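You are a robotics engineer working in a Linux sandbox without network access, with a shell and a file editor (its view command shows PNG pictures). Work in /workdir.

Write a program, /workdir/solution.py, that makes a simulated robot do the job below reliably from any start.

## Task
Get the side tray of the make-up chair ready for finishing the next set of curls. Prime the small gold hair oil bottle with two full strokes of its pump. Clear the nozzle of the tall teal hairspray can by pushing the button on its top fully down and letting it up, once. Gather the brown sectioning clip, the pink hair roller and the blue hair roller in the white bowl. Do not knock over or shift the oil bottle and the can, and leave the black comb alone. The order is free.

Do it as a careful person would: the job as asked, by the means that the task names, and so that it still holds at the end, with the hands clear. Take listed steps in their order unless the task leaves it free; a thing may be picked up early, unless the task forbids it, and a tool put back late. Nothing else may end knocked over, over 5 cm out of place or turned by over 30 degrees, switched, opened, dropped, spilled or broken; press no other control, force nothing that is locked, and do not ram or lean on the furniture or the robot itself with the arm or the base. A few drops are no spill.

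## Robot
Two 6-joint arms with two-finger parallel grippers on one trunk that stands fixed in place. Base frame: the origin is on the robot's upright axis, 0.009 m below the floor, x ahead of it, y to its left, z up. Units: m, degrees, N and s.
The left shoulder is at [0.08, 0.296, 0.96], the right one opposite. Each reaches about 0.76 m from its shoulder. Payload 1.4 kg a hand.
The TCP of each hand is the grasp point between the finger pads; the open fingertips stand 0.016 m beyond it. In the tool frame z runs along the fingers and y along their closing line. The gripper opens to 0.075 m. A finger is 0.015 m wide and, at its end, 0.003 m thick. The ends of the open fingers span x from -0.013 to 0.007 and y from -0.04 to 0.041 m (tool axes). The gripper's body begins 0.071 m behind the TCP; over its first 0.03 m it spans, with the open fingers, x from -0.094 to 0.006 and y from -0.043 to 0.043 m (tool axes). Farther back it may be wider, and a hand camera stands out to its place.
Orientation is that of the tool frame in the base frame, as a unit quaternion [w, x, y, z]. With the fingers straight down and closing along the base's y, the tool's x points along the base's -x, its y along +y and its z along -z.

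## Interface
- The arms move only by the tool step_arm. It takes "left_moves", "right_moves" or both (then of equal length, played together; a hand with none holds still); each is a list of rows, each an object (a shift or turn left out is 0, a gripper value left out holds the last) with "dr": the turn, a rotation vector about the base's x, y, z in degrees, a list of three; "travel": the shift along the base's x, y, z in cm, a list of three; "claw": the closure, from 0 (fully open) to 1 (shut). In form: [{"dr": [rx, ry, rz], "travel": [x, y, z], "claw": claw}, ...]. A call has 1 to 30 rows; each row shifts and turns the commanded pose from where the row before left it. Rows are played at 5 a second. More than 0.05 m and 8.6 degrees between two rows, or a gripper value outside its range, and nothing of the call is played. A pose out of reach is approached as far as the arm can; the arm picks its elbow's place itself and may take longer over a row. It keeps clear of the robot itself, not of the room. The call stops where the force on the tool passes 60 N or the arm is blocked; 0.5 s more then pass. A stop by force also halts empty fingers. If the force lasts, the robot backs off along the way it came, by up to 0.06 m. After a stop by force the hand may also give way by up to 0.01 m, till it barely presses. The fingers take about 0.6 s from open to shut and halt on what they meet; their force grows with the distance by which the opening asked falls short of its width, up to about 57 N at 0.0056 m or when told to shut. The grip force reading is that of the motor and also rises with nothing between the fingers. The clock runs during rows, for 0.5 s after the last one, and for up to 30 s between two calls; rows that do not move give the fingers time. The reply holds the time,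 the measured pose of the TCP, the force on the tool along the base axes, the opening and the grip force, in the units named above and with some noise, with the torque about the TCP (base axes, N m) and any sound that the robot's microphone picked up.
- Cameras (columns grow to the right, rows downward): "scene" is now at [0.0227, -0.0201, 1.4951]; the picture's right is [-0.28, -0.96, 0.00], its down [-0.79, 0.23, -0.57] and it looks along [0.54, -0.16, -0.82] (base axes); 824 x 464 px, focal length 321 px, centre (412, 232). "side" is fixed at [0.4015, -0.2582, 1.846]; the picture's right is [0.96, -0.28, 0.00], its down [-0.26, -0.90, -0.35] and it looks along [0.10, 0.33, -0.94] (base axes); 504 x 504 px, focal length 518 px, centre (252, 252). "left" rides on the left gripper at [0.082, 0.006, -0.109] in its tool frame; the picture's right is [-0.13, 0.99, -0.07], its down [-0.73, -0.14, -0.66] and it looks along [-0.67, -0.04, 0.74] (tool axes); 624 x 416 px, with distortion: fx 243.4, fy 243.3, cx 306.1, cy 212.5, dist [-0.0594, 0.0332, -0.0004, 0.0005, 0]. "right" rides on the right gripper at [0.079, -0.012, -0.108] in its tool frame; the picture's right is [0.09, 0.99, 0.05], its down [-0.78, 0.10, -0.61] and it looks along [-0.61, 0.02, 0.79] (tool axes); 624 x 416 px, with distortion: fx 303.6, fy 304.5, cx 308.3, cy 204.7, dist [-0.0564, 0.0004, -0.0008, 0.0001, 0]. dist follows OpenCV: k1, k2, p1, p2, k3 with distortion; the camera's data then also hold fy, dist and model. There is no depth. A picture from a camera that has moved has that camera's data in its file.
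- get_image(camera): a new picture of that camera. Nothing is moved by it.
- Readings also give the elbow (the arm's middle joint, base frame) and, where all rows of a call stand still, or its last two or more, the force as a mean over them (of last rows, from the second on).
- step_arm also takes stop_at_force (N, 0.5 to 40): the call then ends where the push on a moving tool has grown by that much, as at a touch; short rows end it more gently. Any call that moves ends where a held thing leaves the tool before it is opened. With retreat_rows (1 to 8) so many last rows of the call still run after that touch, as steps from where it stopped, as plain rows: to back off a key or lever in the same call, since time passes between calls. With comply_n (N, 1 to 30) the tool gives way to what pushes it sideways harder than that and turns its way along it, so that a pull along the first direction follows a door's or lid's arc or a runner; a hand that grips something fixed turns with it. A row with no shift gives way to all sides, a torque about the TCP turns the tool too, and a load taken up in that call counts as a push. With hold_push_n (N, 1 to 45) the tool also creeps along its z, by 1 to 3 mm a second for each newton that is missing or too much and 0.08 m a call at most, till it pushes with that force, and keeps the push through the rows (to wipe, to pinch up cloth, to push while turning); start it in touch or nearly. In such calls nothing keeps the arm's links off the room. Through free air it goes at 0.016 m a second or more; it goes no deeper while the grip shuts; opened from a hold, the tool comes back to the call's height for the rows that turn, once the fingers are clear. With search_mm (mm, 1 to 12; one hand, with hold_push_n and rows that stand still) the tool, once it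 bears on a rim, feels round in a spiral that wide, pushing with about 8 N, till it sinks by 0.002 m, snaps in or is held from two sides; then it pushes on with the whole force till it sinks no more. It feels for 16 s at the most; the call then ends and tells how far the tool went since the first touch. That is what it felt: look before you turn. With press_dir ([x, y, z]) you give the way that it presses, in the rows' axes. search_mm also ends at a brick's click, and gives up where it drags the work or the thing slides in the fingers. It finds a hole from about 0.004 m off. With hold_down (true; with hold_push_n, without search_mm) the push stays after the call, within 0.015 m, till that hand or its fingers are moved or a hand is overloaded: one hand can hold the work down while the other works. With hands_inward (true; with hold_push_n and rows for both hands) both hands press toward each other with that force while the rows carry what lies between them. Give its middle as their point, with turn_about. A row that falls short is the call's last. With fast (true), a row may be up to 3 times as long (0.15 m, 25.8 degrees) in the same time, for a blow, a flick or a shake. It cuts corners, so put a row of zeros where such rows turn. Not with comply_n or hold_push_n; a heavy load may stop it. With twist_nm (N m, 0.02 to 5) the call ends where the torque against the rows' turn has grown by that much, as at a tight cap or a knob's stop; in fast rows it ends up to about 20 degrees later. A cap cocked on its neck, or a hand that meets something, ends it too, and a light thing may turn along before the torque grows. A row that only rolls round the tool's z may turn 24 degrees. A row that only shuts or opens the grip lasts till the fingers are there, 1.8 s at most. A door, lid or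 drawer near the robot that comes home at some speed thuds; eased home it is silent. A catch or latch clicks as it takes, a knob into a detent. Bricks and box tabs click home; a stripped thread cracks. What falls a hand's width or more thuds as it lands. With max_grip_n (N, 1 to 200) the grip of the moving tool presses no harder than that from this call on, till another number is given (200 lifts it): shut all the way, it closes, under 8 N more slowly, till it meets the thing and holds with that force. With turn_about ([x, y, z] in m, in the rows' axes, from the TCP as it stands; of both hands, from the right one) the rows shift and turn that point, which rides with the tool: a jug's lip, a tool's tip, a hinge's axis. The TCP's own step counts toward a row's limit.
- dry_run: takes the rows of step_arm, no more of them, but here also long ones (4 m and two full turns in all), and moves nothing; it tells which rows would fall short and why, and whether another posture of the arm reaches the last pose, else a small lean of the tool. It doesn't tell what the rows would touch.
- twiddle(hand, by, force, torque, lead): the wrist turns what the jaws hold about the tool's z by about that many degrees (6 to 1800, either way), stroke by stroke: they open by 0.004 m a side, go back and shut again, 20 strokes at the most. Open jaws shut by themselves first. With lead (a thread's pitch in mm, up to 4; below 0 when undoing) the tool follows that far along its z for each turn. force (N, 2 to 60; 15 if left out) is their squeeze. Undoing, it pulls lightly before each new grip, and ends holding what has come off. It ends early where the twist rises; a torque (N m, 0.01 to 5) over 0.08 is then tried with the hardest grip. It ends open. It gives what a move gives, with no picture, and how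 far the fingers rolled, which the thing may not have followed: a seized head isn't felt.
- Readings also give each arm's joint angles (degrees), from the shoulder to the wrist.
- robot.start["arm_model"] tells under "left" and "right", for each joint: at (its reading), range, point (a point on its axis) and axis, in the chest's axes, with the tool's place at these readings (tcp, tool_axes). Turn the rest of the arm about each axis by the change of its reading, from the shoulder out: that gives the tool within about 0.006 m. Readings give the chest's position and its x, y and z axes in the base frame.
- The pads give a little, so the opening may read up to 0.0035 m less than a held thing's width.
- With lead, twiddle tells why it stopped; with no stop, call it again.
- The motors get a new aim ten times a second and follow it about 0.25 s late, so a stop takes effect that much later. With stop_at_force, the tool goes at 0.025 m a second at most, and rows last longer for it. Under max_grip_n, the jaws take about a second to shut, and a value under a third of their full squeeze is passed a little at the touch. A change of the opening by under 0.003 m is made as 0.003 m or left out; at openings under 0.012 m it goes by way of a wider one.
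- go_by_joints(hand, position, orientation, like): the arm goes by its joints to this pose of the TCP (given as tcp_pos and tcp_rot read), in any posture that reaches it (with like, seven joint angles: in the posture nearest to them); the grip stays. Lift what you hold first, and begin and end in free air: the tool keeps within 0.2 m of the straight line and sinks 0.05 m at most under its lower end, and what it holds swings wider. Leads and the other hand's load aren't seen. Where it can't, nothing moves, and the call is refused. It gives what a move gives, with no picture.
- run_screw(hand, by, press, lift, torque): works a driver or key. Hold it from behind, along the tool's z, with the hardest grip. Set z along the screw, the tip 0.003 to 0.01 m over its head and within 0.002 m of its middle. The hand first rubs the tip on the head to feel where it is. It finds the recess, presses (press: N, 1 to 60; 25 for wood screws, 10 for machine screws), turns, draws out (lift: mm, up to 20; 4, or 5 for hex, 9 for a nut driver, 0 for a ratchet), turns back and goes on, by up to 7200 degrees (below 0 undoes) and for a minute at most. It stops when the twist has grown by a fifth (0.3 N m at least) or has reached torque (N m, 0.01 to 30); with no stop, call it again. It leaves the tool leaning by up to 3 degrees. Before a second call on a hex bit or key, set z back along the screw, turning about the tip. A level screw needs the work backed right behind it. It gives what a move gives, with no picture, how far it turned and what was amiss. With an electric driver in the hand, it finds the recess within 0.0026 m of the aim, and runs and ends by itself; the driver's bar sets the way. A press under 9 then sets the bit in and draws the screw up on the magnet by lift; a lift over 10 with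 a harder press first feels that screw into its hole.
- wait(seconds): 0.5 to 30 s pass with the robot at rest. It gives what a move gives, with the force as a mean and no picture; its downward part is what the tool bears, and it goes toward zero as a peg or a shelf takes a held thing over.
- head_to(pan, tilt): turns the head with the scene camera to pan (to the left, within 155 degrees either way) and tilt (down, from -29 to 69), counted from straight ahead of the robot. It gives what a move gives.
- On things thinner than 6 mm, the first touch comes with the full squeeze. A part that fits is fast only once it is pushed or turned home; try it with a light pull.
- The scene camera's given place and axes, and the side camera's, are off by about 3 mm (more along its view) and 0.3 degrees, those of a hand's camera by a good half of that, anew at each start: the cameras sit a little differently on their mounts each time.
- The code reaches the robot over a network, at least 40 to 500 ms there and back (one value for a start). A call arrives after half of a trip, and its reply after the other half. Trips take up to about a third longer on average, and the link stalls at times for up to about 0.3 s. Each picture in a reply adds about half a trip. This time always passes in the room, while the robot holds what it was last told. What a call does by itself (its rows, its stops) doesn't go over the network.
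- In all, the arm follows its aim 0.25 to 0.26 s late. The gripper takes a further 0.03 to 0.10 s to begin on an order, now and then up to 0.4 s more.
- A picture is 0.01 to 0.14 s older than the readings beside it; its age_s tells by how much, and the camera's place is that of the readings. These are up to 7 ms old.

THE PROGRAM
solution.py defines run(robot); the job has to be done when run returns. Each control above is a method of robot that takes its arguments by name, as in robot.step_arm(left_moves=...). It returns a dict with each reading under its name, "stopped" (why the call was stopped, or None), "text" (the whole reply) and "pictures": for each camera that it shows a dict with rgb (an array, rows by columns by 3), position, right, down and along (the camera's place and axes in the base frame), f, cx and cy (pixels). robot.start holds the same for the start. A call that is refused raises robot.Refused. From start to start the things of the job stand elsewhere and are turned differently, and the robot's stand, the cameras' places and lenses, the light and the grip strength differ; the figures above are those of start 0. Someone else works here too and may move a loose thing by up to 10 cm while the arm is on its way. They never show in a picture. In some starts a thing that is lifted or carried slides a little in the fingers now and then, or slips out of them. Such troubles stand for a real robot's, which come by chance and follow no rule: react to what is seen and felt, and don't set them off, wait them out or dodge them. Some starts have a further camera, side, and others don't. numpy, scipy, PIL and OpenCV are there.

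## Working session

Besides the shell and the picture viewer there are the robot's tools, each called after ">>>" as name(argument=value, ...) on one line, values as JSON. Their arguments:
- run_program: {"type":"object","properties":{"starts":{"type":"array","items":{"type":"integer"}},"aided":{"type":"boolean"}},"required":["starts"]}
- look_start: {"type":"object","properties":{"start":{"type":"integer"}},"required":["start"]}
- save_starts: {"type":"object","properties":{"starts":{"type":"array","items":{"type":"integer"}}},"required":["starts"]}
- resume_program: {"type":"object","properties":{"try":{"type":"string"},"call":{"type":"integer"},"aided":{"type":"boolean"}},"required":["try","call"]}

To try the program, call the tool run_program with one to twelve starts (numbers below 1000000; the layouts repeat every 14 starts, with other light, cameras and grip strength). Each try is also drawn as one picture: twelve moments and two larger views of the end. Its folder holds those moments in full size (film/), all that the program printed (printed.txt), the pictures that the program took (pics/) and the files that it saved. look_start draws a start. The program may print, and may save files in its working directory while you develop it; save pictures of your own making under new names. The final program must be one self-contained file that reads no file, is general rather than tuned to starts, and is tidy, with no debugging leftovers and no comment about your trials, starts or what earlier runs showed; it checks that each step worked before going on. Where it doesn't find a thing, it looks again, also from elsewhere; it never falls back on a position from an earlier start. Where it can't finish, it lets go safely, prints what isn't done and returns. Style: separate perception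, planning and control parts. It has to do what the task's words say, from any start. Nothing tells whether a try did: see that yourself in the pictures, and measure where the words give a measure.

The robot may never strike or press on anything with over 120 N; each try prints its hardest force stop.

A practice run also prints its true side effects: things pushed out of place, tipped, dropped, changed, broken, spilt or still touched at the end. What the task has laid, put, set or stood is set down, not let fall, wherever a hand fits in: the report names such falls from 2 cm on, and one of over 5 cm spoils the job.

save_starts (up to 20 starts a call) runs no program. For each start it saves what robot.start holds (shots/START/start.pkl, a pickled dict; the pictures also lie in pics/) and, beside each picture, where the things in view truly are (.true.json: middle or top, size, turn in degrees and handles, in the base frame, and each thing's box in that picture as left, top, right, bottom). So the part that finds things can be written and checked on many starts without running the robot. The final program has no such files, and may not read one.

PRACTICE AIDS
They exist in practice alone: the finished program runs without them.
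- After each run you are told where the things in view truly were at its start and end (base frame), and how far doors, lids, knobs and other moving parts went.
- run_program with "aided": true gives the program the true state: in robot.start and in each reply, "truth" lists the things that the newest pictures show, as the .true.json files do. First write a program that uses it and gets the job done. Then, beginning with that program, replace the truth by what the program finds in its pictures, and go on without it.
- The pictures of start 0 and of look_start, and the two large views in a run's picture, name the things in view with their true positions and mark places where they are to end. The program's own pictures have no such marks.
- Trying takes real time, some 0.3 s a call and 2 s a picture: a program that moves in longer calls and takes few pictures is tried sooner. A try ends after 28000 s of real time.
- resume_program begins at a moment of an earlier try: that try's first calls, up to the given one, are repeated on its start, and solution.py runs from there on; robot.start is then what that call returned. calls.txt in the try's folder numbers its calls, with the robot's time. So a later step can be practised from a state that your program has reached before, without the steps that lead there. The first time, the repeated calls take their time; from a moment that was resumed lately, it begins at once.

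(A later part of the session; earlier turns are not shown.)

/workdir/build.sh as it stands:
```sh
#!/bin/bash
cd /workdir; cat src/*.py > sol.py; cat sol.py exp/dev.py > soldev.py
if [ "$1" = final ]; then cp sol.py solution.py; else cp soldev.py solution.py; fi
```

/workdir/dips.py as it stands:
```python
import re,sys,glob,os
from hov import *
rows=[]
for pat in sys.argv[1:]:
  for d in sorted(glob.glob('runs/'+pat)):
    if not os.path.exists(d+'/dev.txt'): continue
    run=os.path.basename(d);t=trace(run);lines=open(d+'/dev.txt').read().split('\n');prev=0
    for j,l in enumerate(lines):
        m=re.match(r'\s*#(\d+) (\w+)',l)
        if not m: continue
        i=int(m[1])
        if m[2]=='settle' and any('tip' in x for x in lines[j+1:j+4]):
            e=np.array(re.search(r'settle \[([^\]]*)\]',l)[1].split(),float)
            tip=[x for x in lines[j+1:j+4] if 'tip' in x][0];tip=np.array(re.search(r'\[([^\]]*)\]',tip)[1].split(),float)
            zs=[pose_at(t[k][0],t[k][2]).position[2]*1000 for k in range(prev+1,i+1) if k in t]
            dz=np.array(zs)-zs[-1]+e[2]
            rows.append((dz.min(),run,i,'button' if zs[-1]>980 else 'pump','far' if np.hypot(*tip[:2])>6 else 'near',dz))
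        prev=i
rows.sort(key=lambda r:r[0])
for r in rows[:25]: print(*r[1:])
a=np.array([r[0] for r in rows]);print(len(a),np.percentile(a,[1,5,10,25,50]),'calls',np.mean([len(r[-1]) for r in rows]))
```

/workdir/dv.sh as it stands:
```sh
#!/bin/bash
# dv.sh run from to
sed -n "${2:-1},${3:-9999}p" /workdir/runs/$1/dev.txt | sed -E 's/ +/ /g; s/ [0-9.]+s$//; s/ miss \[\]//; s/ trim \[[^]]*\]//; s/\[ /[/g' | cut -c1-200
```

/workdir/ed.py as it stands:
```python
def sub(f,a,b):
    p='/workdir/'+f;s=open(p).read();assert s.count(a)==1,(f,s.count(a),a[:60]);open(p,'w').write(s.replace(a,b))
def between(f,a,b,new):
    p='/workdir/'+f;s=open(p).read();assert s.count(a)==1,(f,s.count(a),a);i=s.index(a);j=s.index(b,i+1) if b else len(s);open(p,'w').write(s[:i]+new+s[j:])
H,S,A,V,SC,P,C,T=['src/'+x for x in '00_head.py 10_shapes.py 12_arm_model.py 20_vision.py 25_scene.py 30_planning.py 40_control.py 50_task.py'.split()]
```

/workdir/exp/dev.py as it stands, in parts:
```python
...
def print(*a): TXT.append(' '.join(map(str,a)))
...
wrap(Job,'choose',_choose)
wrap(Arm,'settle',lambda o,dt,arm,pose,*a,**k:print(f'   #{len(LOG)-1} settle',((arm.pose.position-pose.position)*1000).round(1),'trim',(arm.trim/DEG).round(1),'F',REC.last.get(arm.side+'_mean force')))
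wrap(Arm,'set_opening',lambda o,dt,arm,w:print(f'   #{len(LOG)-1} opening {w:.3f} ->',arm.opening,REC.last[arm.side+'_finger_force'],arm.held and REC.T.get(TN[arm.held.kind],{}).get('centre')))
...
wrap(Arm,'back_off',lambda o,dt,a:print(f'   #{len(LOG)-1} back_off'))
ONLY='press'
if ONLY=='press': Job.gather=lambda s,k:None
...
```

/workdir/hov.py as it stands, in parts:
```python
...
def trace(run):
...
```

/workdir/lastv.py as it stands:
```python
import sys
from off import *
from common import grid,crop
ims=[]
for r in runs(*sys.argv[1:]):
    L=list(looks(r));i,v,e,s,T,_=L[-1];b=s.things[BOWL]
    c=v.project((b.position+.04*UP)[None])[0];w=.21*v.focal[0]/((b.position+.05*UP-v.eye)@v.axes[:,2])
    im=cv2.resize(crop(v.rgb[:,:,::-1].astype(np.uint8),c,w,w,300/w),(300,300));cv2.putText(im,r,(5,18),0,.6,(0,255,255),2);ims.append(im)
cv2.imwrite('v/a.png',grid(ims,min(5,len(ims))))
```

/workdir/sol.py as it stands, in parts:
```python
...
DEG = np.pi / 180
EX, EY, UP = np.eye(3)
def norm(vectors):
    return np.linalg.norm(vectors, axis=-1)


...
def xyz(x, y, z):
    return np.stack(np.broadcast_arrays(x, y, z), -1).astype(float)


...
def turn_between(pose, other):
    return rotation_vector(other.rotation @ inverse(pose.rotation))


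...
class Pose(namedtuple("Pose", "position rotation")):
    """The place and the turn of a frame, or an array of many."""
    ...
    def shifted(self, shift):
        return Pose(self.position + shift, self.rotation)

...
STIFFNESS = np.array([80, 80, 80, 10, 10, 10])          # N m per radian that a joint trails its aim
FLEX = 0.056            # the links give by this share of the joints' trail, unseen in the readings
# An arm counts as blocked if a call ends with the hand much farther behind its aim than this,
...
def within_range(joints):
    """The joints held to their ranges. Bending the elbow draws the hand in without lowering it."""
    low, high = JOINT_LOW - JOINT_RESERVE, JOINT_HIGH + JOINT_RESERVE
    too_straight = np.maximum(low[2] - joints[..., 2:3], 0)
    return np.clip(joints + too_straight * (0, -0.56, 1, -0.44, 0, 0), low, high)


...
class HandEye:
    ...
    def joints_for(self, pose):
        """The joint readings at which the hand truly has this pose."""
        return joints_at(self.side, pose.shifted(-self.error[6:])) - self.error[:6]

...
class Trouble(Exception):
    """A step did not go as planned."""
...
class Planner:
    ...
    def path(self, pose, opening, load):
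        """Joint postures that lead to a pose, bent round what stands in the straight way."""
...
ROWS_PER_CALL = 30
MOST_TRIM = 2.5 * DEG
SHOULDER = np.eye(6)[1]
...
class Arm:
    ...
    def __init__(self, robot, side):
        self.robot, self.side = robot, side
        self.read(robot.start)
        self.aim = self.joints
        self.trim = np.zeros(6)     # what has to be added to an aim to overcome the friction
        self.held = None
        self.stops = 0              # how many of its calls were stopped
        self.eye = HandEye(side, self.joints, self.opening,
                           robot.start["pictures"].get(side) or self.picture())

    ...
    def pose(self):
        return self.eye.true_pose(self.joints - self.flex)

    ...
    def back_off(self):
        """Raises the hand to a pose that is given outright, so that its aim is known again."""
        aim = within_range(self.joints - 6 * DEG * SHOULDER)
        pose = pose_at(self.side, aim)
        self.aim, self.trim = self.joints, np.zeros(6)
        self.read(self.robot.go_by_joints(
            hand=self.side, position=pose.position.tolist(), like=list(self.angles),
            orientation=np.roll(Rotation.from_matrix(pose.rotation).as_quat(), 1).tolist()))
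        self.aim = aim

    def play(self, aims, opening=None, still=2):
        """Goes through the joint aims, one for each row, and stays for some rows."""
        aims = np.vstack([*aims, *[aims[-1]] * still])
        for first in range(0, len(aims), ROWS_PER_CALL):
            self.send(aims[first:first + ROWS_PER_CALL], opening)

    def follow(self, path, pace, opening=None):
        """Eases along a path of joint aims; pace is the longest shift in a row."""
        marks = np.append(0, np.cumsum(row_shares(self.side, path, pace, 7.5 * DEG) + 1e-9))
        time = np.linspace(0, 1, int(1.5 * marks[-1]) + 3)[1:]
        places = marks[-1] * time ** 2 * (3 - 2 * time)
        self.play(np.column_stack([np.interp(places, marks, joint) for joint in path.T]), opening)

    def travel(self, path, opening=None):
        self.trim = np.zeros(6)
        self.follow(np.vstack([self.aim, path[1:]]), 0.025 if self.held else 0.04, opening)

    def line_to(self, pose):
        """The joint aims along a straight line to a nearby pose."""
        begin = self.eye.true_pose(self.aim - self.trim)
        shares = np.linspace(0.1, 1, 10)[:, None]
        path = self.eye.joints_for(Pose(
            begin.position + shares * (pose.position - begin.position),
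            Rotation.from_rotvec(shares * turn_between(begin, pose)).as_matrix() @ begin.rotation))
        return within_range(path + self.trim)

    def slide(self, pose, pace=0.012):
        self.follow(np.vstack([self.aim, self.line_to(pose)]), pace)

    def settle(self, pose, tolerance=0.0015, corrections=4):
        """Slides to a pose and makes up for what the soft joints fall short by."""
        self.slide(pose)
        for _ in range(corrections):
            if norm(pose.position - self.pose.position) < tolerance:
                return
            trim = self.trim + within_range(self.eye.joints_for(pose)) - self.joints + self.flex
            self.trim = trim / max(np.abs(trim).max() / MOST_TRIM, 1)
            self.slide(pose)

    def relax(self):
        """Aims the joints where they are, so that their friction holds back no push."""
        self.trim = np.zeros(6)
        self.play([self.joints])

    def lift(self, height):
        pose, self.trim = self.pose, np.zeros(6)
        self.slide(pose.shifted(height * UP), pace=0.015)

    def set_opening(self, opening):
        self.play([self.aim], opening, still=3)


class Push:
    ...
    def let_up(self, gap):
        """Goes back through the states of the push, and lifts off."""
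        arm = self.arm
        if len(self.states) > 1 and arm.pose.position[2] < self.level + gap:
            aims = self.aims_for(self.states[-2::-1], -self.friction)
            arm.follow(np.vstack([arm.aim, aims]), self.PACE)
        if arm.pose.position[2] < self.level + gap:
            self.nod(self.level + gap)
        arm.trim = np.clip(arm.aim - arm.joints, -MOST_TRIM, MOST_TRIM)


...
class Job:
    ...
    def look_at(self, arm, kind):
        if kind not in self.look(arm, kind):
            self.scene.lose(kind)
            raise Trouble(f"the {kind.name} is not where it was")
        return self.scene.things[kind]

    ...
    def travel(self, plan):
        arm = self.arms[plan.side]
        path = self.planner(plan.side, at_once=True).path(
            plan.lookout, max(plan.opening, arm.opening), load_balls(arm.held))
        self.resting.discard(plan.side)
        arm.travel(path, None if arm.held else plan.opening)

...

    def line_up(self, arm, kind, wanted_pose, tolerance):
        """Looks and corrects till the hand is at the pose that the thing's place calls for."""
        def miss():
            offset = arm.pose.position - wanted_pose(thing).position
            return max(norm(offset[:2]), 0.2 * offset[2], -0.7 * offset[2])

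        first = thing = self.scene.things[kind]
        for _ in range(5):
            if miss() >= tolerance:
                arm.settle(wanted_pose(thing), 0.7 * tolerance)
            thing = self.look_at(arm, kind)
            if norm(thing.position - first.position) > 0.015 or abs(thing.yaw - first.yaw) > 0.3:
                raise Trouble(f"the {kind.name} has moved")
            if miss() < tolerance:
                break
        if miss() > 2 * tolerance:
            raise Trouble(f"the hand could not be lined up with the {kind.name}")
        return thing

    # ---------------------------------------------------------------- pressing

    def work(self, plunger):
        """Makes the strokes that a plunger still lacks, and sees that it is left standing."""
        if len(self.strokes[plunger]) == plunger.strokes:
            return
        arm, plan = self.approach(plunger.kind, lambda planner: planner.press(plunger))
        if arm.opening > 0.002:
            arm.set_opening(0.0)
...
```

```bash
cd /workdir && OMP_NUM_THREADS=1 python hov.py 043_start44 4 27; echo; OMP_NUM_THREADS=1 python hov.py 043_start86 4 19; echo; OMP_NUM_THREADS=1 python hov.py 043_start42 24 33
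```

```text
4 21 aim [  2.  -11.7  20.3  -6.6   4.    0.4] q [  2.  -12.2  20.2  -6.5   3.8   0.5] lag [-0.1  0.5  0.  -0.   0.1 -0.1] tcp [-36.9  -3.4  17.4] cmd [-36.9  -4.6  11.9]
6 8 aim [ 0.3 -1.8  3.5 -0.8  0.2  0.1] q [ 0.5 -2.5  3.9 -1.   0.8  0.3] lag [-0.3  0.7 -0.4  0.2 -0.6 -0.2] tcp [-7.1  1.7  4.5] cmd [-4.9  0.3 -1.6]
7 4 aim [ 0.  -1.   3.1 -0.7 -0.4 -0.1] q [ 0.3 -1.9  3.2 -0.7 -0.1  0.3] lag [-0.3  0.8 -0.1 -0.  -0.3 -0.5] tcp [-4.   1.1  0.7] cmd [-2.7 -1.1 -8. ]
8 4 aim [ 0.  -0.9  3.4 -0.8 -0.2 -0.4] q [ 0.2 -1.9  3.2 -0.7 -0.2  0.1] lag [-0.2  0.9  0.2 -0.2 -0.  -0.4] tcp [-3.7  0.7  0.7] cmd [ -3.5  -2.  -10.7]
9 4 aim [ 0.1 -0.8  3.8 -1.   0.2 -0.3] q [ 0.3 -1.4  3.2 -0.7  0.1  0. ] lag [-0.2  0.6  0.6 -0.3  0.1 -0.4] tcp [-4.4  0.4 -4.1] cmd [ -4.6  -2.5 -13.6]
11 5 aim [ 0.1 -2.7  6.3 -2.2  0.5 -0.3] q [ 0.2 -1.4  6.  -1.6  0.1 -0. ] lag [-0.1 -1.3  0.3 -0.6  0.4 -0.3] tcp [ -7.9  -2.1 -20.6] cmd [-7.2 -3.8 -5.9]
12 7 aim [ 0.2 -5.1  6.3 -2.6  0.9 -0.1] q [ 0.3 -3.7  5.8 -2.2  0.6 -0. ] lag [-0.1 -1.4  0.6 -0.4  0.4 -0.1] tcp [-7.1 -1.   8.2] cmd [-7.3 -3.3 21.7]
14 5 aim [-0.2 -0.6 -0.2 -0.6  0.2 -0.3] q [ 0.2 -1.7  0.7 -1.4  0.6 -0.1] lag [-0.4  1.1 -0.9  0.8 -0.3 -0.2] tcp [-0.9  1.2 18.5] cmd [ 1.6 -2.5 10. ]
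15 7 aim [-0.5  2.  -1.5  0.9 -0.5 -0.2] q [-0.3  1.2 -1.4  0.9 -0.2 -0.1] lag [-0.3  0.8 -0.1  0.  -0.3 -0.1] tcp [ 2.2 -2.2 -6.3] cmd [  3.4  -4.6 -14.8]
16 4 aim [-0.4  1.7 -0.7  0.  -0.5 -0.1] q [-0.3  1.2 -1.3  0.8 -0.2 -0.1] lag [-0.1  0.4  0.6 -0.7 -0.4  0. ] tcp [ 1.9 -2.  -7.3] cmd [  2.4  -3.  -14.7]
17 4 aim [-0.3  1.2  0.1 -0.7 -0.6  0. ] q [-0.1  1.4 -1.4  0.2 -0.2 -0.1] lag [-0.2 -0.2  1.5 -0.9 -0.3  0.1] tcp [ 1.6  0.6 -7.1] cmd [  1.6  -1.5 -13.6]
18 4 aim [-0.3  0.6  1.1 -1.  -0.6  0.1] q [-0.2  1.4  0.8 -0.8 -0.3 -0.1] lag [-0.1 -0.8  0.3 -0.2 -0.3  0.2] tcp [  0.2  -2.6 -19.5] cmd [  1.   -2.6 -12.6]
20 4 aim [-0.3  0.3  1.3 -1.  -0.3  0.1] q [-0.2  1.2  1.3 -1.1 -0.3 -0.1] lag [-0.  -0.9  0.   0.1 -0.   0.2] tcp [ -0.2  -2.9 -19.8] cmd [  0.3  -2.9 -10. ]
21 6 aim [-0.1 -0.5 -0.3  0.1  0.   0.2] q [-0.   0.8 -1.   0.7 -0.1  0.5] lag [-0.1 -1.3  0.7 -0.6  0.1 -0.2] tcp [ 0.5  0.1 -4.1] cmd [ 0.8 -0.9  7.2]
22 4 aim [-0.1 -0.9  0.5 -0.6  0.1 -0.2] q [-0.1  0.1  0.7 -0.6 -0.1 -0.1] lag [-0.  -1.  -0.3  0.   0.3 -0.1] tcp [ 0.2 -1.4 -4. ] cmd [ 0.6 -1.8  8.8]
23 4 aim [-0.1 -0.6 -0.6  0.1  0.4 -0.1] q [-0.1  0.1 -1.   0.4  0.1 -0.1] lag [ 0.  -0.6  0.5 -0.4  0.3 -0.1] tcp [ 1.3 -0.6  5.3] cmd [ 0.7 -1.2 10.4]
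24 5 aim [-0.  -0.2  0.2 -0.4  0.4 -0.1] q [-0.1  0.1 -0.5 -0.1  0.  -0.2] lag [ 0.  -0.3  0.7 -0.3  0.3  0.1] tcp [ 1.  -0.1  3.1] cmd [-0.2 -1.3  2.3]
26 4 aim [ 0.1 -0.2  0.2 -0.4  0.4 -0.1] q [-0.   0.  -0.3 -0.2  0.1 -0.1] lag [ 0.1 -0.2  0.6 -0.3  0.3 -0. ] tcp [0.5 0.1 2.3] cmd [-0.9  0.5  2.1]
27 4 aim [ 0.2  0.2  0.3 -0.3  0.3  0. ] q [0. 0. 0. 0. 0. 0.] lag [ 0.2  0.2  0.3 -0.3  0.3  0. ] tcp [0. 0. 0.] cmd [-1.8  1.5 -3.5]

4 21 aim [  1.7 -12.4  21.6  -7.5   1.5  -0.2] q [  1.9 -13.1  21.2  -6.9   1.1   0.4] lag [-0.1  0.7  0.3 -0.6  0.4 -0.6] tcp [-33.8   0.7  19.4] cmd [-34.   -1.8  12.4]
6 8 aim [ 0.2 -2.2  3.9 -1.  -0.4  0.1] q [ 0.5 -3.4  4.9 -1.5 -0.1  0.2] lag [-0.3  1.2 -1.1  0.4 -0.3 -0. ] tcp [-6.6  3.3  8. ] cmd [-4.2  1.3 -0.1]
7 5 aim [-0.1 -0.8  2.8 -0.6 -0.7  0.1] q [ 0.3 -2.   3.7 -1.  -0.3  0. ] lag [-0.4  1.2 -1.   0.4 -0.4  0.1] tcp [-4.4  1.6 -0.9] cmd [-1.7 -0.9 -8.6]
9 4 aim [ 0.1 -3.   5.8 -1.7 -0.3  0.1] q [ 0.3 -2.1  6.3 -1.2 -0.4  0.1] lag [-0.2 -0.9 -0.5 -0.5  0.1 -0.1] tcp [ -7.9  -1.2 -16.7] cmd [-5.6 -2.1 -1.9]
10 7 aim [ 0.2 -5.3  6.4 -2.7  0.1  0.1] q [ 0.3 -4.1  6.2 -2.5 -0.1  0. ] lag [-0.1 -1.2  0.2 -0.2  0.3  0. ] tcp [-6.4  0.5  9.6] cmd [-6.3 -1.3 22.3]
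11 4 aim [ 0.3 -5.6  7.2 -2.4  0.3  0.2] q [ 0.4 -4.6  7.2 -2.4 -0.2 -0. ] lag [-0.1 -1.  -0.   0.   0.5  0.2] tcp [-7.9 -0.1  8.3] cmd [-8.  -1.9 19.9]
13 5 aim [-0.1 -0.6 -0.3  0.1 -0.1  0.2] q [ 0.2 -1.6  0.6 -0.6  0.  -0. ] lag [-0.3  1.  -0.9  0.7 -0.2  0.2] tcp [-0.8  2.4 15.5] cmd [ 1.2 -0.6  8. ]
14 6 aim [-0.3  1.8 -1.5  1.1 -0.6  0.3] q [-0.1  0.8 -0.7  0.5 -0.4 -0. ] lag [-0.2  1.  -0.8  0.6 -0.2  0.4] tcp [ 1.1  0.  -5.9] cmd [  2.5  -2.1 -13.4]
16 4 aim [-0.3  1.1 -0.7  0.7 -0.2  0.2] q [-0.1  0.8 -0.9  1.  -0.3  0.1] lag [-0.2  0.3  0.3 -0.3  0.1  0.1] tcp [ 1.  -0.6 -5.5] cmd [ 1.5 -3.2 -9.6]
17 4 aim [-0.2  0.2  0.6 -0.3  0.   0.2] q [-0.1  0.8  1.  -0.5 -0.2  0.1] lag [-0.1 -0.6 -0.4  0.3  0.2  0. ] tcp [ -0.8  -1.4 -14.4] cmd [ 0.1 -2.8 -6. ]
18 5 aim [-0.1 -0.6 -0.1  0.3  0.2  0.1] q [-0.   0.5 -0.   0.1 -0.   0. ] lag [-0.1 -1.2 -0.1  0.2  0.2  0. ] tcp [-0.1 -0.3 -6.2] cmd [ 0.3 -1.5  7.1]
19 4 aim [-0.1 -1.3  0.2  0.2  0.2  0.1] q [0. 0. 0. 0. 0. 0.] lag [-0.1 -1.3  0.2  0.2  0.2  0.1] tcp [0. 0. 0.] cmd [-0.1 -1.4 12.4]

24 6 aim [ 0.3 -1.3  0.5  0.3  0.6  0.1] q [ 0.4  0.1  0.3  1.1  0.7 -0.1] lag [-0.1 -1.3  0.3 -0.8 -0.1  0.2] tcp [-0.8  3.7 -5.1] cmd [-0.   3.   9.1]
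25 6 aim [ 0.3 -1.8  0.5  0.3  0.6  0.1] q [ 0.3 -0.6  0.3  1.4  0.7 -0.3] lag [ 0.  -1.3  0.2 -1.  -0.1  0.4] tcp [-0.5  2.5  0.6] cmd [ 0.1  3.  14.7]
26 4 aim [ 0.2 -0.2 -1.9  0.4  0.1  0.5] q [ 0.2 -0.2 -1.4  0.5  0.5  0.4] lag [-0.  -0.  -0.4 -0.1 -0.4  0.1] tcp [2.4 2.1 9.9] cmd [ 2.   2.3 13.7]
27 5 aim [ 0.2  1.  -2.6  1.3 -0.3  0.3] q [ 0.2  0.1 -2.7  1.8  0.2  0.3] lag [ 0.   0.9  0.1 -0.5 -0.4  0. ] tcp [ 2.2  1.7 12.3] cmd [1.1 2.  3.5]
28 5 aim [ 0.2  2.  -2.   0.9 -0.3  0.1] q [ 0.3  0.7 -1.5  0.2  0.1  0.6] lag [-0.1  1.3 -0.5  0.7 -0.4 -0.5] tcp [1.3 3.1 1.9] cmd [ 0.1  2.1 -9.7]
29 4 aim [ 0.   2.4 -2.6  2.1 -0.3 -0.4] q [ 0.1  2.3 -3.4  2.2 -0.1  0. ] lag [-0.1  0.1  0.8 -0.1 -0.3 -0.4] tcp [ 1.6  1.7 -6.9] cmd [  0.    0.7 -12.7]
30 4 aim [ 0.1  1.1 -1.3  1.3 -0.1 -0.3] q [ 0.2  2.3 -3.6  2.4 -0.1  0.1] lag [-0.1 -1.2  2.4 -1.1 -0.  -0.4] tcp [ 1.6  1.9 -6.5] cmd [-0.2  0.7 -6.6]
32 4 aim [-0.1  0.3  0.4  0.2 -0.2 -0.3] q [ 0.1  1.7 -0.7  1.2 -0.  -0.2] lag [-0.2 -1.5  1.2 -1.  -0.2 -0.1] tcp [ -1.3   1.3 -16.1] cmd [-1.3 -0.8 -5.9]
33 6 aim [-0.2 -1.4  0.8 -0.8 -0.1 -0. ] q [0. 0. 0. 0. 0. 0.] lag [-0.2 -1.4  0.8 -0.8 -0.1 -0. ] tcp [0. 0. 0.] cmd [ 0.  -1.9 11. ]
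```

```bash
cd /workdir && OMP_NUM_THREADS=1 python - <<'E'
import os,glob
from hov import *
np.set_printoptions(precision=2)
D=[]
for d in sorted(glob.glob('runs/04[013]*')):
    t=trace(os.path.basename(d));ks=sorted(t)
    for a,b in zip(ks[:-1],ks[1:]):
        if t[a][0]!=t[b][0]: continue
        s,aim,q,n,o=t[b]
        if np.abs(aim-q).max()>3*DEG or np.abs(t[a][1]-t[a][2]).max()>3*DEG: continue
        D.append(np.array([q-t[a][2],aim-q,aim-t[a][2],q])/DEG)
D=np.array(D);print(len(D))
for j in range(5):
    print('joint',j)
    for lo,hi in [(-99,-8),(-8,-4),(-4,-2.5),(-2.5,-1.8),(-1.8,-1.3),(-1.3,-.8),(-.8,-.3),(.3,.8),(.8,1.3),(1.3,1.8),(1.8,2.5),(2.5,4),(4,8),(8,99)]:
        m=(D[:,2,j]>lo)&(D[:,2,j]<=hi)
        if m.sum()>3 and j in(1,2,3): print(f'  asked {lo:5}..{hi:5} n={m.sum():4} lag',np.percentile(D[m,1,j],[5,25,50,75,95]),'moved',np.percentile(D[m,0,j],[5,50,95]))
    m=np.abs(D[:,2,j])>1.5; print('  signed lag',np.percentile(D[m,1,j]*np.sign(D[m,2,j]),[5,25,50,75,95]))
E
```

```text
1595
joint 0
  signed lag [-0.03  0.16  0.22  0.3   0.51]
joint 1
  asked   -99..   -8 n= 138 lag [-1.31 -0.95 -0.76 -0.39  0.05] moved [-74.83 -14.78  -7.47]
  asked    -8..   -4 n=  58 lag [-1.45 -1.25 -0.88 -0.73 -0.01] moved [-6.99 -4.91 -3.1 ]
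  asked    -4.. -2.5 n=  25 lag [-2.17 -1.34 -1.1  -0.84 -0.38] moved [-3.5  -2.26 -0.43]
  asked  -2.5.. -1.8 n=  50 lag [-1.66 -1.35 -1.13 -0.91 -0.47] moved [-1.67 -0.9  -0.23]
  asked  -1.8.. -1.3 n=  75 lag [-1.5  -1.22 -1.07 -0.91 -0.64] moved [-0.95 -0.48 -0.08]
  asked  -1.3.. -0.8 n=  94 lag [-1.21 -1.06 -0.92 -0.78 -0.34] moved [-0.71 -0.12  0.09]
  asked  -0.8.. -0.3 n=  67 lag [-0.8  -0.67 -0.52 -0.38 -0.22] moved [-0.43 -0.01  0.14]
  asked   0.3..  0.8 n= 168 lag [0.18 0.36 0.48 0.63 0.77] moved [-0.12  0.03  0.36]
  asked   0.8..  1.3 n= 221 lag [0.23 0.55 0.74 0.88 1.04] moved [-0.01  0.26  0.84]
  asked   1.3..  1.8 n= 163 lag [0.36 0.62 0.78 0.94 1.27] moved [0.25 0.75 1.25]
  asked   1.8..  2.5 n=  92 lag [0.34 0.65 0.81 1.08 1.6 ] moved [0.55 1.18 1.85]
  asked   2.5..    4 n= 103 lag [0.22 0.57 0.74 0.99 1.75] moved [0.88 2.38 3.17]
  asked     4..    8 n= 103 lag [0.19 0.48 0.7  0.92 1.36] moved [3.32 4.41 6.88]
  asked     8..   99 n=  67 lag [0.13 0.51 0.71 0.85 1.18] moved [ 7.91 13.83 28.54]
  signed lag [0.15 0.61 0.81 1.06 1.48]
joint 2
  asked   -99..   -8 n= 140 lag [-1.59 -0.69 -0.27  0.22  0.78] moved [-40.89 -14.02  -8.  ]
  asked    -8..   -4 n=  55 lag [-1.83 -1.04 -0.71 -0.37  0.04] moved [-7.37 -4.97 -3.11]
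  asked    -4.. -2.5 n=  32 lag [-1.47 -1.02 -0.57 -0.2   0.49] moved [-3.98 -2.69 -1.34]
  asked  -2.5.. -1.8 n=  41 lag [-1.79 -1.02 -0.68 -0.35  0.35] moved [-2.74 -1.57 -0.36]
  asked  -1.8.. -1.3 n=  35 lag [-1.26 -0.91 -0.67 -0.21  0.86] moved [-2.4  -0.84 -0.12]
  asked  -1.3.. -0.8 n=  76 lag [-1.21 -0.84 -0.51 -0.08  0.31] moved [-1.42 -0.49  0.22]
  asked  -0.8.. -0.3 n= 107 lag [-1.09 -0.61 -0.38 -0.18  0.34] moved [-0.8  -0.12  0.6 ]
  asked   0.3..  0.8 n= 161 lag [-0.38  0.02  0.29  0.47  0.72] moved [-0.06  0.2   1.  ]
  asked   0.8..  1.3 n= 116 lag [-0.21  0.19  0.52  0.84  1.15] moved [-0.07  0.52  1.26]
  asked   1.3..  1.8 n=  86 lag [-0.32  0.1   0.37  0.71  1.52] moved [0.   1.11 1.92]
  asked   1.8..  2.5 n=  92 lag [-0.48  0.29  0.54  0.94  2.26] moved [-0.    1.55  2.6 ]
  asked   2.5..    4 n=  62 lag [-0.08  0.23  0.45  0.67  1.52] moved [1.57 2.67 3.56]
  asked     4..    8 n=  94 lag [-0.39  0.08  0.34  0.61  1.32] moved [3.48 5.09 7.3 ]
  asked     8..   99 n= 123 lag [-0.46  0.04  0.3   0.55  0.98] moved [ 8.33 24.41 67.37]
  signed lag [-0.52  0.1   0.41  0.75  1.62]
joint 3
  asked   -99..   -8 n= 107 lag [-1.01 -0.65 -0.35 -0.12  0.44] moved [-73.54 -11.29  -7.56]
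  asked    -8..   -4 n=  98 lag [-1.11 -0.62 -0.33 -0.05  0.42] moved [-7.46 -5.87 -3.67]
  asked    -4.. -2.5 n= 133 lag [-1.08 -0.72 -0.44 -0.24  0.33] moved [-3.82 -2.39 -1.85]
  asked  -2.5.. -1.8 n=  69 lag [-1.25 -0.68 -0.28 -0.02  0.26] moved [-2.45 -1.92 -0.87]
  asked  -1.8.. -1.3 n=  46 lag [-1.26 -0.61 -0.35 -0.02  0.25] moved [-1.93 -1.14 -0.28]
  asked  -1.3.. -0.8 n=  98 lag [-1.1  -0.83 -0.4  -0.01  0.51] moved [-1.51 -0.64  0.14]
  asked  -0.8.. -0.3 n= 194 lag [-0.88 -0.54 -0.34 -0.06  0.47] moved [-0.88 -0.2   0.35]
  asked   0.3..  0.8 n= 121 lag [-0.45 -0.03  0.28  0.62  1.03] moved [-0.47  0.17  1.01]
  asked   0.8..  1.3 n=  63 lag [-0.54  0.06  0.31  0.68  1.14] moved [-0.25  0.63  1.74]
  asked   1.3..  1.8 n=  30 lag [-0.71  0.05  0.5   0.84  1.47] moved [0.26 1.07 2.23]
  asked   1.8..  2.5 n=  31 lag [-0.45 -0.07  0.52  1.05  2.18] moved [0.01 1.76 2.76]
  asked   2.5..    4 n=  32 lag [-0.33  0.07  0.65  1.42  2.59] moved [0.07 2.19 4.1 ]
  asked     4..    8 n=  39 lag [-0.31  0.03  0.23  0.68  1.36] moved [3.32 5.35 6.85]
  asked     8..   99 n= 181 lag [-0.49 -0.05  0.19  0.51  0.84] moved [ 9.49 15.82 53.51]
  signed lag [-0.49  0.04  0.34  0.68  1.3 ]
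joint 4
  signed lag [-0.08  0.18  0.37  0.5   0.82]
```

```bash
cd /workdir && python - <<'E'
from ed import *
sub(A,'''FLEX = 0.056 ''','''FRICTION = np.array([0.22, 0.85, 0.45, 0.35, 0.35, 0.3]) * DEG      # a joint stops so far short
FLEX = 0.056 ''')
sub(C,'MOST_TRIM = 2.5 * DEG','MOST_TRIM = 1.8 * DEG')
sub(C,'''        self.trim = np.zeros(6)     # what has to be added to an aim to overcome the friction
''','')
sub(C,'self.aim, self.trim = self.joints, np.zeros(6)','self.aim = self.joints')
between(C,'    def travel(self, path, opening=None):','    def set_opening(','''    def travel(self, path, opening=None):
        self.follow(np.vstack([self.aim, path[1:]]), 0.025 if self.held else 0.04, opening)

    def line_to(self, pose):
        """The joints along a straight line to a nearby pose."""
        begin, shares = self.pose, np.linspace(0, 1, 11)[:, None]
        return within_range(self.eye.joints_for(Pose(
            begin.position + shares * (pose.position - begin.position),
            Rotation.from_rotvec(shares * turn_between(begin, pose)).as_matrix() @ begin.rotation)))

    def lack(self, pose):
        """By how much each joint is short of a pose."""
        return within_range(self.eye.joints_for(pose)) - self.joints + self.flex

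    def slide(self, pose, pace=0.012, trim=0.0):
        """Goes straight to a pose, with each joint aimed beyond it by what its friction takes."""
        lead = FRICTION * np.clip(self.lack(pose) / (0.25 * DEG), -1, 1) + trim
        self.follow(np.vstack([self.aim, within_range(self.line_to(pose) + lead)]), pace)

    def settle(self, pose, tolerance=0.0015, corrections=4):
        """Slides to a pose; a joint that stays short of it is aimed farther each time."""
        trim = np.zeros(6)
        for _ in range(1 + corrections):
            way = self.lack(pose)
            self.slide(pose, trim=trim)
            if norm((pose.position - self.pose.position) / tolerance) < 1:
                return
            lack = self.lack(pose)
            trim = np.clip(trim + lack, -MOST_TRIM, MOST_TRIM) * (lack * way > 0)

    def relax(self):
        """Aims the joints where they are, so that their friction holds back no push."""
        self.play([self.joints])

    def lift(self, height):
        self.slide(self.pose.shifted(height * UP), pace=0.015)

''')
sub(C,'''        arm.trim = np.clip(arm.aim - arm.joints, -MOST_TRIM, MOST_TRIM)
''','')
between(T,'    def line_up(self','    # ---------------------------------------------------------------- pressing','''    def line_up(self, arm, kind, wanted_pose, tolerance):
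        """Looks and corrects till the hand is at the pose that the thing's place calls for."""
        def miss():
            return norm((arm.pose.position - wanted_pose(thing).position) / leeway)

        leeway = tolerance * xyz(1, 1, 4)
        first = thing = self.scene.things[kind]
        for _ in range(5):
            if miss() >= 1:
                arm.settle(wanted_pose(thing), 0.7 * leeway)
            thing = self.look_at(arm, kind)
            if norm(thing.position - first.position) > 0.015 or abs(thing.yaw - first.yaw) > 0.3:
                raise Trouble(f"the {kind.name} has moved")
            if miss() < 1:
                break
        if miss() > 2:
            raise Trouble(f"the hand could not be lined up with the {kind.name}")
        return thing

''')
sub('exp/dev.py',"'trim',(arm.trim/DEG).round(1),","")
E
grep -n trim src/*.py; sed -i "s/^ONLY='press'/ONLY=None/" exp/dev.py && ./build.sh && awk 'length>100' sol.py && python -c "import soldev"
```

```text
src/40_control.py:114:    def slide(self, pose, pace=0.012, trim=0.0):
src/40_control.py:116:        lead = FRICTION * np.clip(self.lack(pose) / (0.25 * DEG), -1, 1) + trim
src/40_control.py:121:        trim = np.zeros(6)
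src/40_control.py:124:            self.slide(pose, trim=trim)
src/40_control.py:128:            trim = np.clip(trim + lack, -MOST_TRIM, MOST_TRIM) * (lack * way > 0)
```

>>> run_program(starts=[61,59,44,42,86,214], aided=true)

```text
start 61: the program ran to its end; ended at 278 s after 134 calls; force stops 0; side effects: none; picture: runs/044_start61/film.png
truly, at the start (base frame, m): oil pump middle [0.539, -0.058, 0.895], slid to -0.0 (shut 0.0, open 0.007); teal hairspray button middle [0.561, 0.002, 1.002], slid to -0.0 (shut 0.0, open 0.003); sectioning clip middle [0.372, 0.185, 0.771], turned -30.0 degrees; tint bowl middle [0.439, 0.065, 0.795], turned 95.0 degrees; small hair roller middle [0.337, 0.114, 0.778], turned 95.0 degrees; medium hair roller middle [0.283, 0.174, 0.782], turned 95.0 degrees; brown clip jaw middle [0.368, 0.175, 0.771], turned to -0.0 degrees (shut 0.0, open 32.0); tail comb middle [0.496, 0.175, 0.767], turned 135.0 degrees; hair oil bottle middle [0.537, -0.06, 0.824], turned 125.0 degrees; firm hold hairspray can middle [0.561, 0.002, 0.878], turned 67.0 degrees
truly, at the end (base frame, m): oil pump middle [0.536, -0.059, 0.895], slid to -0.0 (shut 0.0, open 0.007); teal hairspray button middle [0.561, 0.002, 1.002], slid to -0.0 (shut 0.0, open 0.003); sectioning clip middle [0.443, 0.066, 0.798], turned -103.0 degrees; tint bowl middle [0.435, 0.067, 0.795], turned 95.0 degrees; small hair roller middle [0.457, 0.06, 0.783], turned 75.0 degrees; medium hair roller middle [0.415, 0.073, 0.786], turned 74.0 degrees; brown clip jaw middle [0.433, 0.067, 0.793], turned to -0.0 degrees (shut 0.0, open 32.0); tail comb middle [0.496, 0.175, 0.767], turned 135.0 degrees
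truly, parts that move: oil pump slides from 0 (shut) to 7 (open) mm: -0 at the start, -0 to 5.5 on the way, -0 at the end; teal hairspray button slides from 0 (shut) to 3 (open) mm: -0 at the start, -0 to 3 on the way, -0 at the end; brown clip jaw turns from 0 (shut) to 32 (open) degrees: -0 at the start, -0 to -0 on the way, -0 at the end
The tray is ready.

start 59: the program ran to its end; ended at 344 s after 138 calls; force stops 0; side effects: none; picture: runs/044_start59/film.png
truly, at the start (base frame, m): oil pump middle [0.562, -0.165, 0.889], slid to -0.0 (shut 0.0, open 0.007); teal hairspray button middle [0.621, -0.138, 0.996], slid to -0.0 (shut 0.0, open 0.003); sectioning clip middle [0.638, 0.147, 0.766], turned 69.0 degrees; tint bowl middle [0.578, -0.007, 0.789], turned 51.0 degrees; small hair roller middle [0.539, 0.1, 0.773], turned 51.0 degrees; medium hair roller middle [0.542, 0.18, 0.776], turned 51.0 degrees; hair oil bottle middle [0.56, -0.164, 0.818], turned 81.0 degrees; firm hold hairspray can middle [0.621, -0.138, 0.872], turned 23.0 degrees; brown clip jaw middle [0.649, 0.144, 0.766], turned to -0.0 degrees (shut 0.0, open 32.0); tail comb middle [0.695, 0.031, 0.761], turned 91.0 degrees
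truly, at the end (base frame, m): oil pump middle [0.561, -0.165, 0.889], slid to -0.0 (shut 0.0, open 0.007); teal hairspray button middle [0.621, -0.138, 0.996], slid to -0.0 (shut 0.0, open 0.003); sectioning clip middle [0.584, -0.001, 0.801], turned 137.0 degrees; tint bowl middle [0.577, -0.005, 0.789], turned 52.0 degrees; small hair roller middle [0.571, 0.015, 0.777], turned 17.0 degrees; medium hair roller middle [0.585, -0.025, 0.78], turned 19.0 degrees
truly, parts that move: oil pump slides from 0 (shut) to 7 (open) mm: -0 at the start, -0 to 7 on the way, -0 at the end; teal hairspray button slides from 0 (shut) to 3 (open) mm: -0 at the start, -0 to 3 on the way, -0 at the end; brown clip jaw turns from 0 (shut) to 32 (open) degrees: -0 at the start, -0 to -0 on the way, -0 at the end
The tray is ready.

start 44: the program ran to its end; ended at 275 s after 130 calls; force stops 0; side effects: none; picture: runs/044_start44/film.png
truly, at the start (base frame, m): oil pump middle [0.707, -0.054, 0.899], slid to -0.0 (shut 0.0, open 0.007); teal hairspray button middle [0.73, 0.006, 1.006], slid to -0.0 (shut 0.0, open 0.003); sectioning clip middle [0.568, 0.211, 0.776], turned 137.0 degrees; tint bowl middle [0.608, 0.069, 0.8], turned 96.0 degrees; small hair roller middle [0.504, 0.117, 0.783], turned 96.0 degrees; medium hair roller middle [0.45, 0.177, 0.787], turned 96.0 degrees; brown clip jaw middle [0.575, 0.22, 0.776], turned to -0.0 degrees (shut 0.0, open 32.0); tail comb middle [0.664, 0.179, 0.771], turned 136.0 degrees; hair oil bottle middle [0.706, -0.056, 0.828], turned 126.0 degrees; firm hold hairspray can middle [0.73, 0.006, 0.883], turned 68.0 degrees
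truly, at the end (base frame, m): oil pump middle [0.707, -0.053, 0.899], slid to -0.0 (shut 0.0, open 0.007); teal hairspray button middle [0.73, 0.006, 1.006], slid to -0.0 (shut 0.0, open 0.003); sectioning clip middle [0.602, 0.061, 0.802], turned 129.0 degrees; tint bowl middle [0.607, 0.068, 0.8], turned 94.0 degrees; small hair roller middle [0.592, 0.052, 0.787], turned 136.0 degrees; medium hair roller middle [0.625, 0.079, 0.791], turned 121.0 degrees
truly, parts that move: oil pump slides from 0 (shut) to 7 (open) mm: -0 at the start, -0 to 3.3 on the way, -0 at the end; teal hairspray button slides from 0 (shut) to 3 (open) mm: -0 at the start, -0 to 3 on the way, -0 at the end; brown clip jaw turns from 0 (shut) to 32 (open) degrees: -0 at the start, -0 to -0 on the way, -0 at the end
The tray is ready.

start 42: the program ran to its end; ended at 355 s after 157 calls; force stops 0; side effects: none; picture: runs/044_start42/film.png
truly, at the start (base frame, m): oil pump middle [0.682, -0.103, 0.908], slid to -0.0 (shut 0.0, open 0.007); teal hairspray button middle [0.703, -0.042, 1.014], slid to -0.0 (shut 0.0, open 0.003); sectioning clip middle [0.514, 0.134, 0.784], turned 90.0 degrees; tint bowl middle [0.579, 0.017, 0.808], turned 97.0 degrees; small hair roller middle [0.475, 0.063, 0.791], turned 97.0 degrees; medium hair roller middle [0.419, 0.121, 0.795], turned 97.0 degrees; brown clip jaw middle [0.525, 0.135, 0.784], turned to -0.0 degrees (shut 0.0, open 32.0); tail comb middle [0.632, 0.129, 0.779], turned 137.0 degrees; hair oil bottle middle [0.68, -0.105, 0.836], turned 127.0 degrees; firm hold hairspray can middle [0.703, -0.042, 0.891], turned 69.0 degrees
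truly, at the end (base frame, m): oil pump middle [0.681, -0.103, 0.908], slid to -0.0 (shut 0.0, open 0.007); teal hairspray button middle [0.703, -0.042, 1.014], slid to -0.0 (shut 0.0, open 0.003); sectioning clip middle [0.582, 0.036, 0.825], turned -2.0 degrees; tint bowl middle [0.582, 0.019, 0.808], turned 98.0 degrees; small hair roller middle [0.565, 0.03, 0.795], turned 59.0 degrees; medium hair roller middle [0.6, 0.014, 0.799], turned 71.0 degrees
truly, parts that move: oil pump slides from 0 (shut) to 7 (open) mm: -0 at the start, -0 to 3.3 on the way, -0 at the end; teal hairspray button slides from 0 (shut) to 3 (open) mm: -0 at the start, -0 to 3 on the way, -0 at the end; brown clip jaw turns from 0 (shut) to 32 (open) degrees: -0 at the start, -0 to -0 on the way, -0 at the end
gather: the brown sectioning clip is not between the fingers
The tray is ready.

start 86: the program ran to its end; ended at 323 s after 141 calls; force stops 0; side effects: none; picture: runs/044_start86/film.png
truly, at the start (base frame, m): oil pump middle [0.707, -0.054, 0.899], slid to -0.0 (shut 0.0, open 0.007); teal hairspray button middle [0.73, 0.006, 1.006], slid to -0.0 (shut 0.0, open 0.003); sectioning clip middle [0.568, 0.211, 0.776], turned 137.0 degrees; tint bowl middle [0.608, 0.069, 0.8], turned 96.0 degrees; small hair roller middle [0.504, 0.117, 0.783], turned 96.0 degrees; medium hair roller middle [0.45, 0.177, 0.787], turned 96.0 degrees; brown clip jaw middle [0.575, 0.22, 0.776], turned to -0.0 degrees (shut 0.0, open 32.0); tail comb middle [0.664, 0.179, 0.771], turned 136.0 degrees; hair oil bottle middle [0.706, -0.056, 0.828], turned 126.0 degrees; firm hold hairspray can middle [0.73, 0.006, 0.883], turned 68.0 degrees
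truly, at the end (base frame, m): oil pump middle [0.707, -0.054, 0.899], slid to -0.0 (shut 0.0, open 0.007); teal hairspray button middle [0.73, 0.006, 1.006], slid to -0.0 (shut 0.0, open 0.003); sectioning clip middle [0.603, 0.064, 0.796], turned 118.0 degrees; tint bowl middle [0.611, 0.069, 0.8], turned 95.0 degrees; small hair roller middle [0.591, 0.059, 0.787], turned 118.0 degrees; medium hair roller middle [0.625, 0.077, 0.791], turned 119.0 degrees
truly, parts that move: oil pump slides from 0 (shut) to 7 (open) mm: -0 at the start, -0 to 7 on the way, -0 at the end; teal hairspray button slides from 0 (shut) to 3 (open) mm: -0 at the start, -0 to 3 on the way, -0 at the end; brown clip jaw turns from 0 (shut) to 32 (open) degrees: -0 at the start, -0 to -0 on the way, -0 at the end
The tray is ready.

start 214: the program ran to its end; ended at 297 s after 136 calls; force stops 0; side effects: none; picture: runs/044_start214/film.png
truly, at the start (base frame, m): oil pump middle [0.538, -0.392, 0.901], slid to -0.0 (shut 0.0, open 0.007); teal hairspray button middle [0.569, -0.336, 1.007], slid to -0.0 (shut 0.0, open 0.003); sectioning clip middle [0.407, -0.113, 0.777], turned 139.0 degrees; tint bowl middle [0.458, -0.256, 0.801], turned 87.0 degrees; small hair roller middle [0.363, -0.192, 0.784], turned 87.0 degrees; medium hair roller middle [0.319, -0.125, 0.788], turned 87.0 degrees; hair oil bottle middle [0.536, -0.393, 0.83], turned 117.0 degrees; brown clip jaw middle [0.413, -0.103, 0.777], turned to -0.0 degrees (shut 0.0, open 32.0)
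truly, at the end (base frame, m): oil pump middle [0.535, -0.39, 0.901], slid to -0.0 (shut 0.0, open 0.007); teal hairspray button middle [0.569, -0.336, 1.007], slid to -0.0 (shut 0.0, open 0.003); sectioning clip middle [0.452, -0.252, 0.801], turned 75.0 degrees; tint bowl middle [0.461, -0.255, 0.801], turned 88.0 degrees; small hair roller middle [0.438, -0.25, 0.789], turned 78.0 degrees; medium hair roller middle [0.481, -0.262, 0.792], turned 72.0 degrees; brown clip jaw middle [0.463, -0.254, 0.799], turned to -0.0 degrees (shut 0.0, open 32.0); hair oil bottle middle [0.533, -0.391, 0.83], turned 117.0 degrees; firm hold hairspray can middle [0.569, -0.336, 0.884], turned 59.0 degrees
truly, parts that move: oil pump slides from 0 (shut) to 7 (open) mm: -0 at the start, -0 to 7 on the way, -0 at the end; teal hairspray button slides from 0 (shut) to 3 (open) mm: -0 at the start, -0 to 3 on the way, -0 at the end; brown clip jaw turns from 0 (shut) to 32 (open) degrees: -0 at the start, -0 to -0 on the way, -0 at the end
gather: the blue hair roller has moved
The tray is ready.
```

```bash
cd /workdir && OMP_NUM_THREADS=1 python dips.py '044*' | sed -n '1,8p;$p';  OMP_NUM_THREADS=1 python dips.py '043*' | tail -1; n=$(grep -n "not between" runs/044_start42/dev.txt | cut -d: -f1); ./dv.sh 044_start42 $((n-14)) 9999; OMP_NUM_THREADS=1 python lastv.py '044*'
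```

```text
044_start59 11 pump near [-1.7  2.8 -5.1 -1.9]
044_start86 15 pump near [-4.9 -4.1  2.3]
044_start42 52 button near [-1. -4. -2.]
044_start214 28 pump near [-3.1 -1.1]
044_start86 8 pump far [-3.]
044_start42 10 pump near [ 0.1 -0.5 -2.9]
044_start59 6 pump far [-2.8]
044_start214 49 button far [-2.2]
32 [-5.  -4.4 -3.1 -2.  -0.8] calls 1.375
38 [-26.2 -17.9 -14.8  -9.6  -0.5] calls 2.8684210526315788
 #117 look r t=245 err [-0.3 -0.1 -0.1 -0.4 -0.4 -1.2] [-9. -2. 6.] can 0.40/0.2 bowl 0.98/1.0 blue 0.91/1.0 pink 0.84/0.7 tray 0.98/0.6 miss ['clip']
 search clip 0.77 at [0.508 0.127 0.791] 87 true ([0.514, 0.134, 0.784], 90.0)
plan right cost 6.07 at [0.503 0.117 0.807] tilt 33 q [43. 69. 41. 39. -11. -44.]
 #119 look r t=254 err [-0. 0.1 -0.1 -0.3 -0.5 -1.3] [-9. -2. 5.] bowl 0.56/0.3 clip 0.77/1.0 tray 0.72/0.4
 search clip 0.75 at [0.514 0.132 0.791] 90 true ([0.514, 0.134, 0.784], 90.0)
plan right cost 6.97 at [0.502 0.117 0.809] tilt 30 q [46. 70. 39. 41. -0. -45.]
 #120 settle [-1.7 -1.1 -3.1] F [-3.26, -3.82, 0.94]
 #121 look r t=260 err [-0.4 0.1 -0. -0.4 -0.5 -1.4] [-9. -2. 6.] bowl 0.80/0.4 blue 0.22/0.1 pink 0.62/0.4 clip 0.84/1.0 tray 0.39/0.2
 search clip 0.69 at [0.511 0.123 0.791] 88 true ([0.514, 0.134, 0.784], 90.0)
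 #122 settle [-0.1 -1.2 -0.7] F [0.27, -0.71, 0.85]
 #123 look r t=263 err [-0.4 0.1 -0.1 -0.2 -0.6 -1.4] [-9. -2. 5.] bowl 0.76/0.4 pink 0.60/0.3 clip 0.80/1.0 tray 0.41/0.2
 search clip 0.66 at [0.51 0.122 0.791] 86 true ([0.514, 0.134, 0.784], 90.0)
 #124 settle [0.1 -0.7 0.1] F [-9.33, -8.56, 0.41]
 #125 opening 0.000 -> 0.0 43.7 [0.541, 0.133, 0.784]
gather: the brown sectioning clip is not between the fingers
 #126 opening 0.000 -> 0.0 43.2 [0.541, 0.133, 0.784]
plan right cost 0.64 at [0.442 0.031 0.951] tilt 21 q [45. 49. 44. 67. 7. -28.]
 #129 look r t=276 err [-0.1 -0. -0.2 -0.2 -0.6 -1.4] [-9. -2. 5.] can 0.26/0.2 bowl 0.98/1.0 blue 0.93/1.0 pink 0.82/0.8 tray 0.98/0.6 miss ['clip']
 search clip 0.81 at [0.536 0.126 0.791] 91 true ([0.541, 0.133, 0.784], 94.0)
plan left cost 6.85 at [0.534 0.116 0.805] tilt 24 q [-21. 49. 76. 36. 14. 52.]
plan left cost 0.53 at [0.481 0.074 0.968] tilt 15 q [-22. 37. 61. 68. 4. -73.]
 #132 look l t=293 err [-0.9 1.3 -1.9 3.7 -2.2 -1.8] [2. -1. 6.] can 0.58/0.4 bot 0.76/0.6 bowl 0.81/0.9 blue 0.91/1.0 pink 0.78/1.0 clip 0.86/1.0 tray 0.97/0.7
plan left cost 6.05 at [0.536 0.128 0.805] tilt 17 q [-19. 54. 66. 54. -14. -102.]
 #134 look l t=299 err [-0.7 1.3 -1.8 3.7 -1.8 -1.6] [2. -2. 6.] bowl 0.67/0.3 blue 0.32/0.2 pink 0.31/0.2 clip 0.75/0.9 tray 0.60/0.3
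 search clip 0.68 at [0.536 0.121 0.791] 91 true ([0.541, 0.133, 0.784], 94.0)
plan left cost 7.82 at [0.536 0.127 0.805] tilt 17 q [-20. 54. 66. 53. -14. -100.]
 #136 settle [2. -0.4 -0.9] F [3.29, -1.95, -1.59]
 #137 look l t=307 err [-0.7 1.3 -1.5 3.6 -1.8 -2. ] [2. -2. 7.] bowl 0.65/0.3 blue 0.37/0.2 pink 0.72/0.4 clip 0.79/0.7 tray 0.42/0.2
 search clip 0.54 at [0.539 0.132 0.791] 93 true ([0.541, 0.133, 0.784], 94.0)
 #140 settle [-0.6 1.3 -2.1] F [-4.6, 1.55, -1.28]
 #141 opening 0.000 -> 0.0118 13.4 [0.542, 0.134, 0.784]
plan left cost 5.05 at [0.573 0.04 0.843] tilt 29 q [-28. 59. 49. 42. -12. -24.]
 #144 look l t=327 err [-0.3 1.2 -1.3 3.2 -2. -1.3] [2. -3. 7.] can 0.21/0.2 bot 0.77/1.0 bowl 0.88/0.9 blue 0.82/0.6 pink 0.79/0.8 tray 0.73/0.4
plan left cost 4.85 at [0.573 0.04 0.843] tilt 29 q [-28. 59. 50. 42. -12. -24.]
 #147 settle [0.6 0.4 0.8] F [-0.72, 0.68, -1.74]
 #151 settle [0.6 0.6 1.9] F [-6.66, 3.66, 1.03]
 #152 opening 0.020 -> 0.0195 0.1 [0.582, 0.046, 0.825]
 #154 look l t=345 err [-0.2 2.5 -4.5 5.7 -1.9 -1.5] [-2. -1. 4.] can 0.21/0.2 bot 0.79/1.0 bowl 0.91/1.0 blue 0.73/0.9 pink 0.62/1.0 clip 0.61/0.9 tray 0.88/0.5
plan left cost 0.41 at [0.504 0.055 0.968] tilt 15 q [-22. 44. 49. 69. 6. -73.]
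 #156 look l t=349 err [-0.4 2.8 -5.1 5.4 -1.9 -1.2] [-2. -2. 3.] can 0.78/0.5 bot 0.82/1.0 bowl 0.76/1.0 blue 0.70/1.0 pink 0.72/1.0 clip 0.56/1.0 tray 0.96/0.7
The tray is ready.
```

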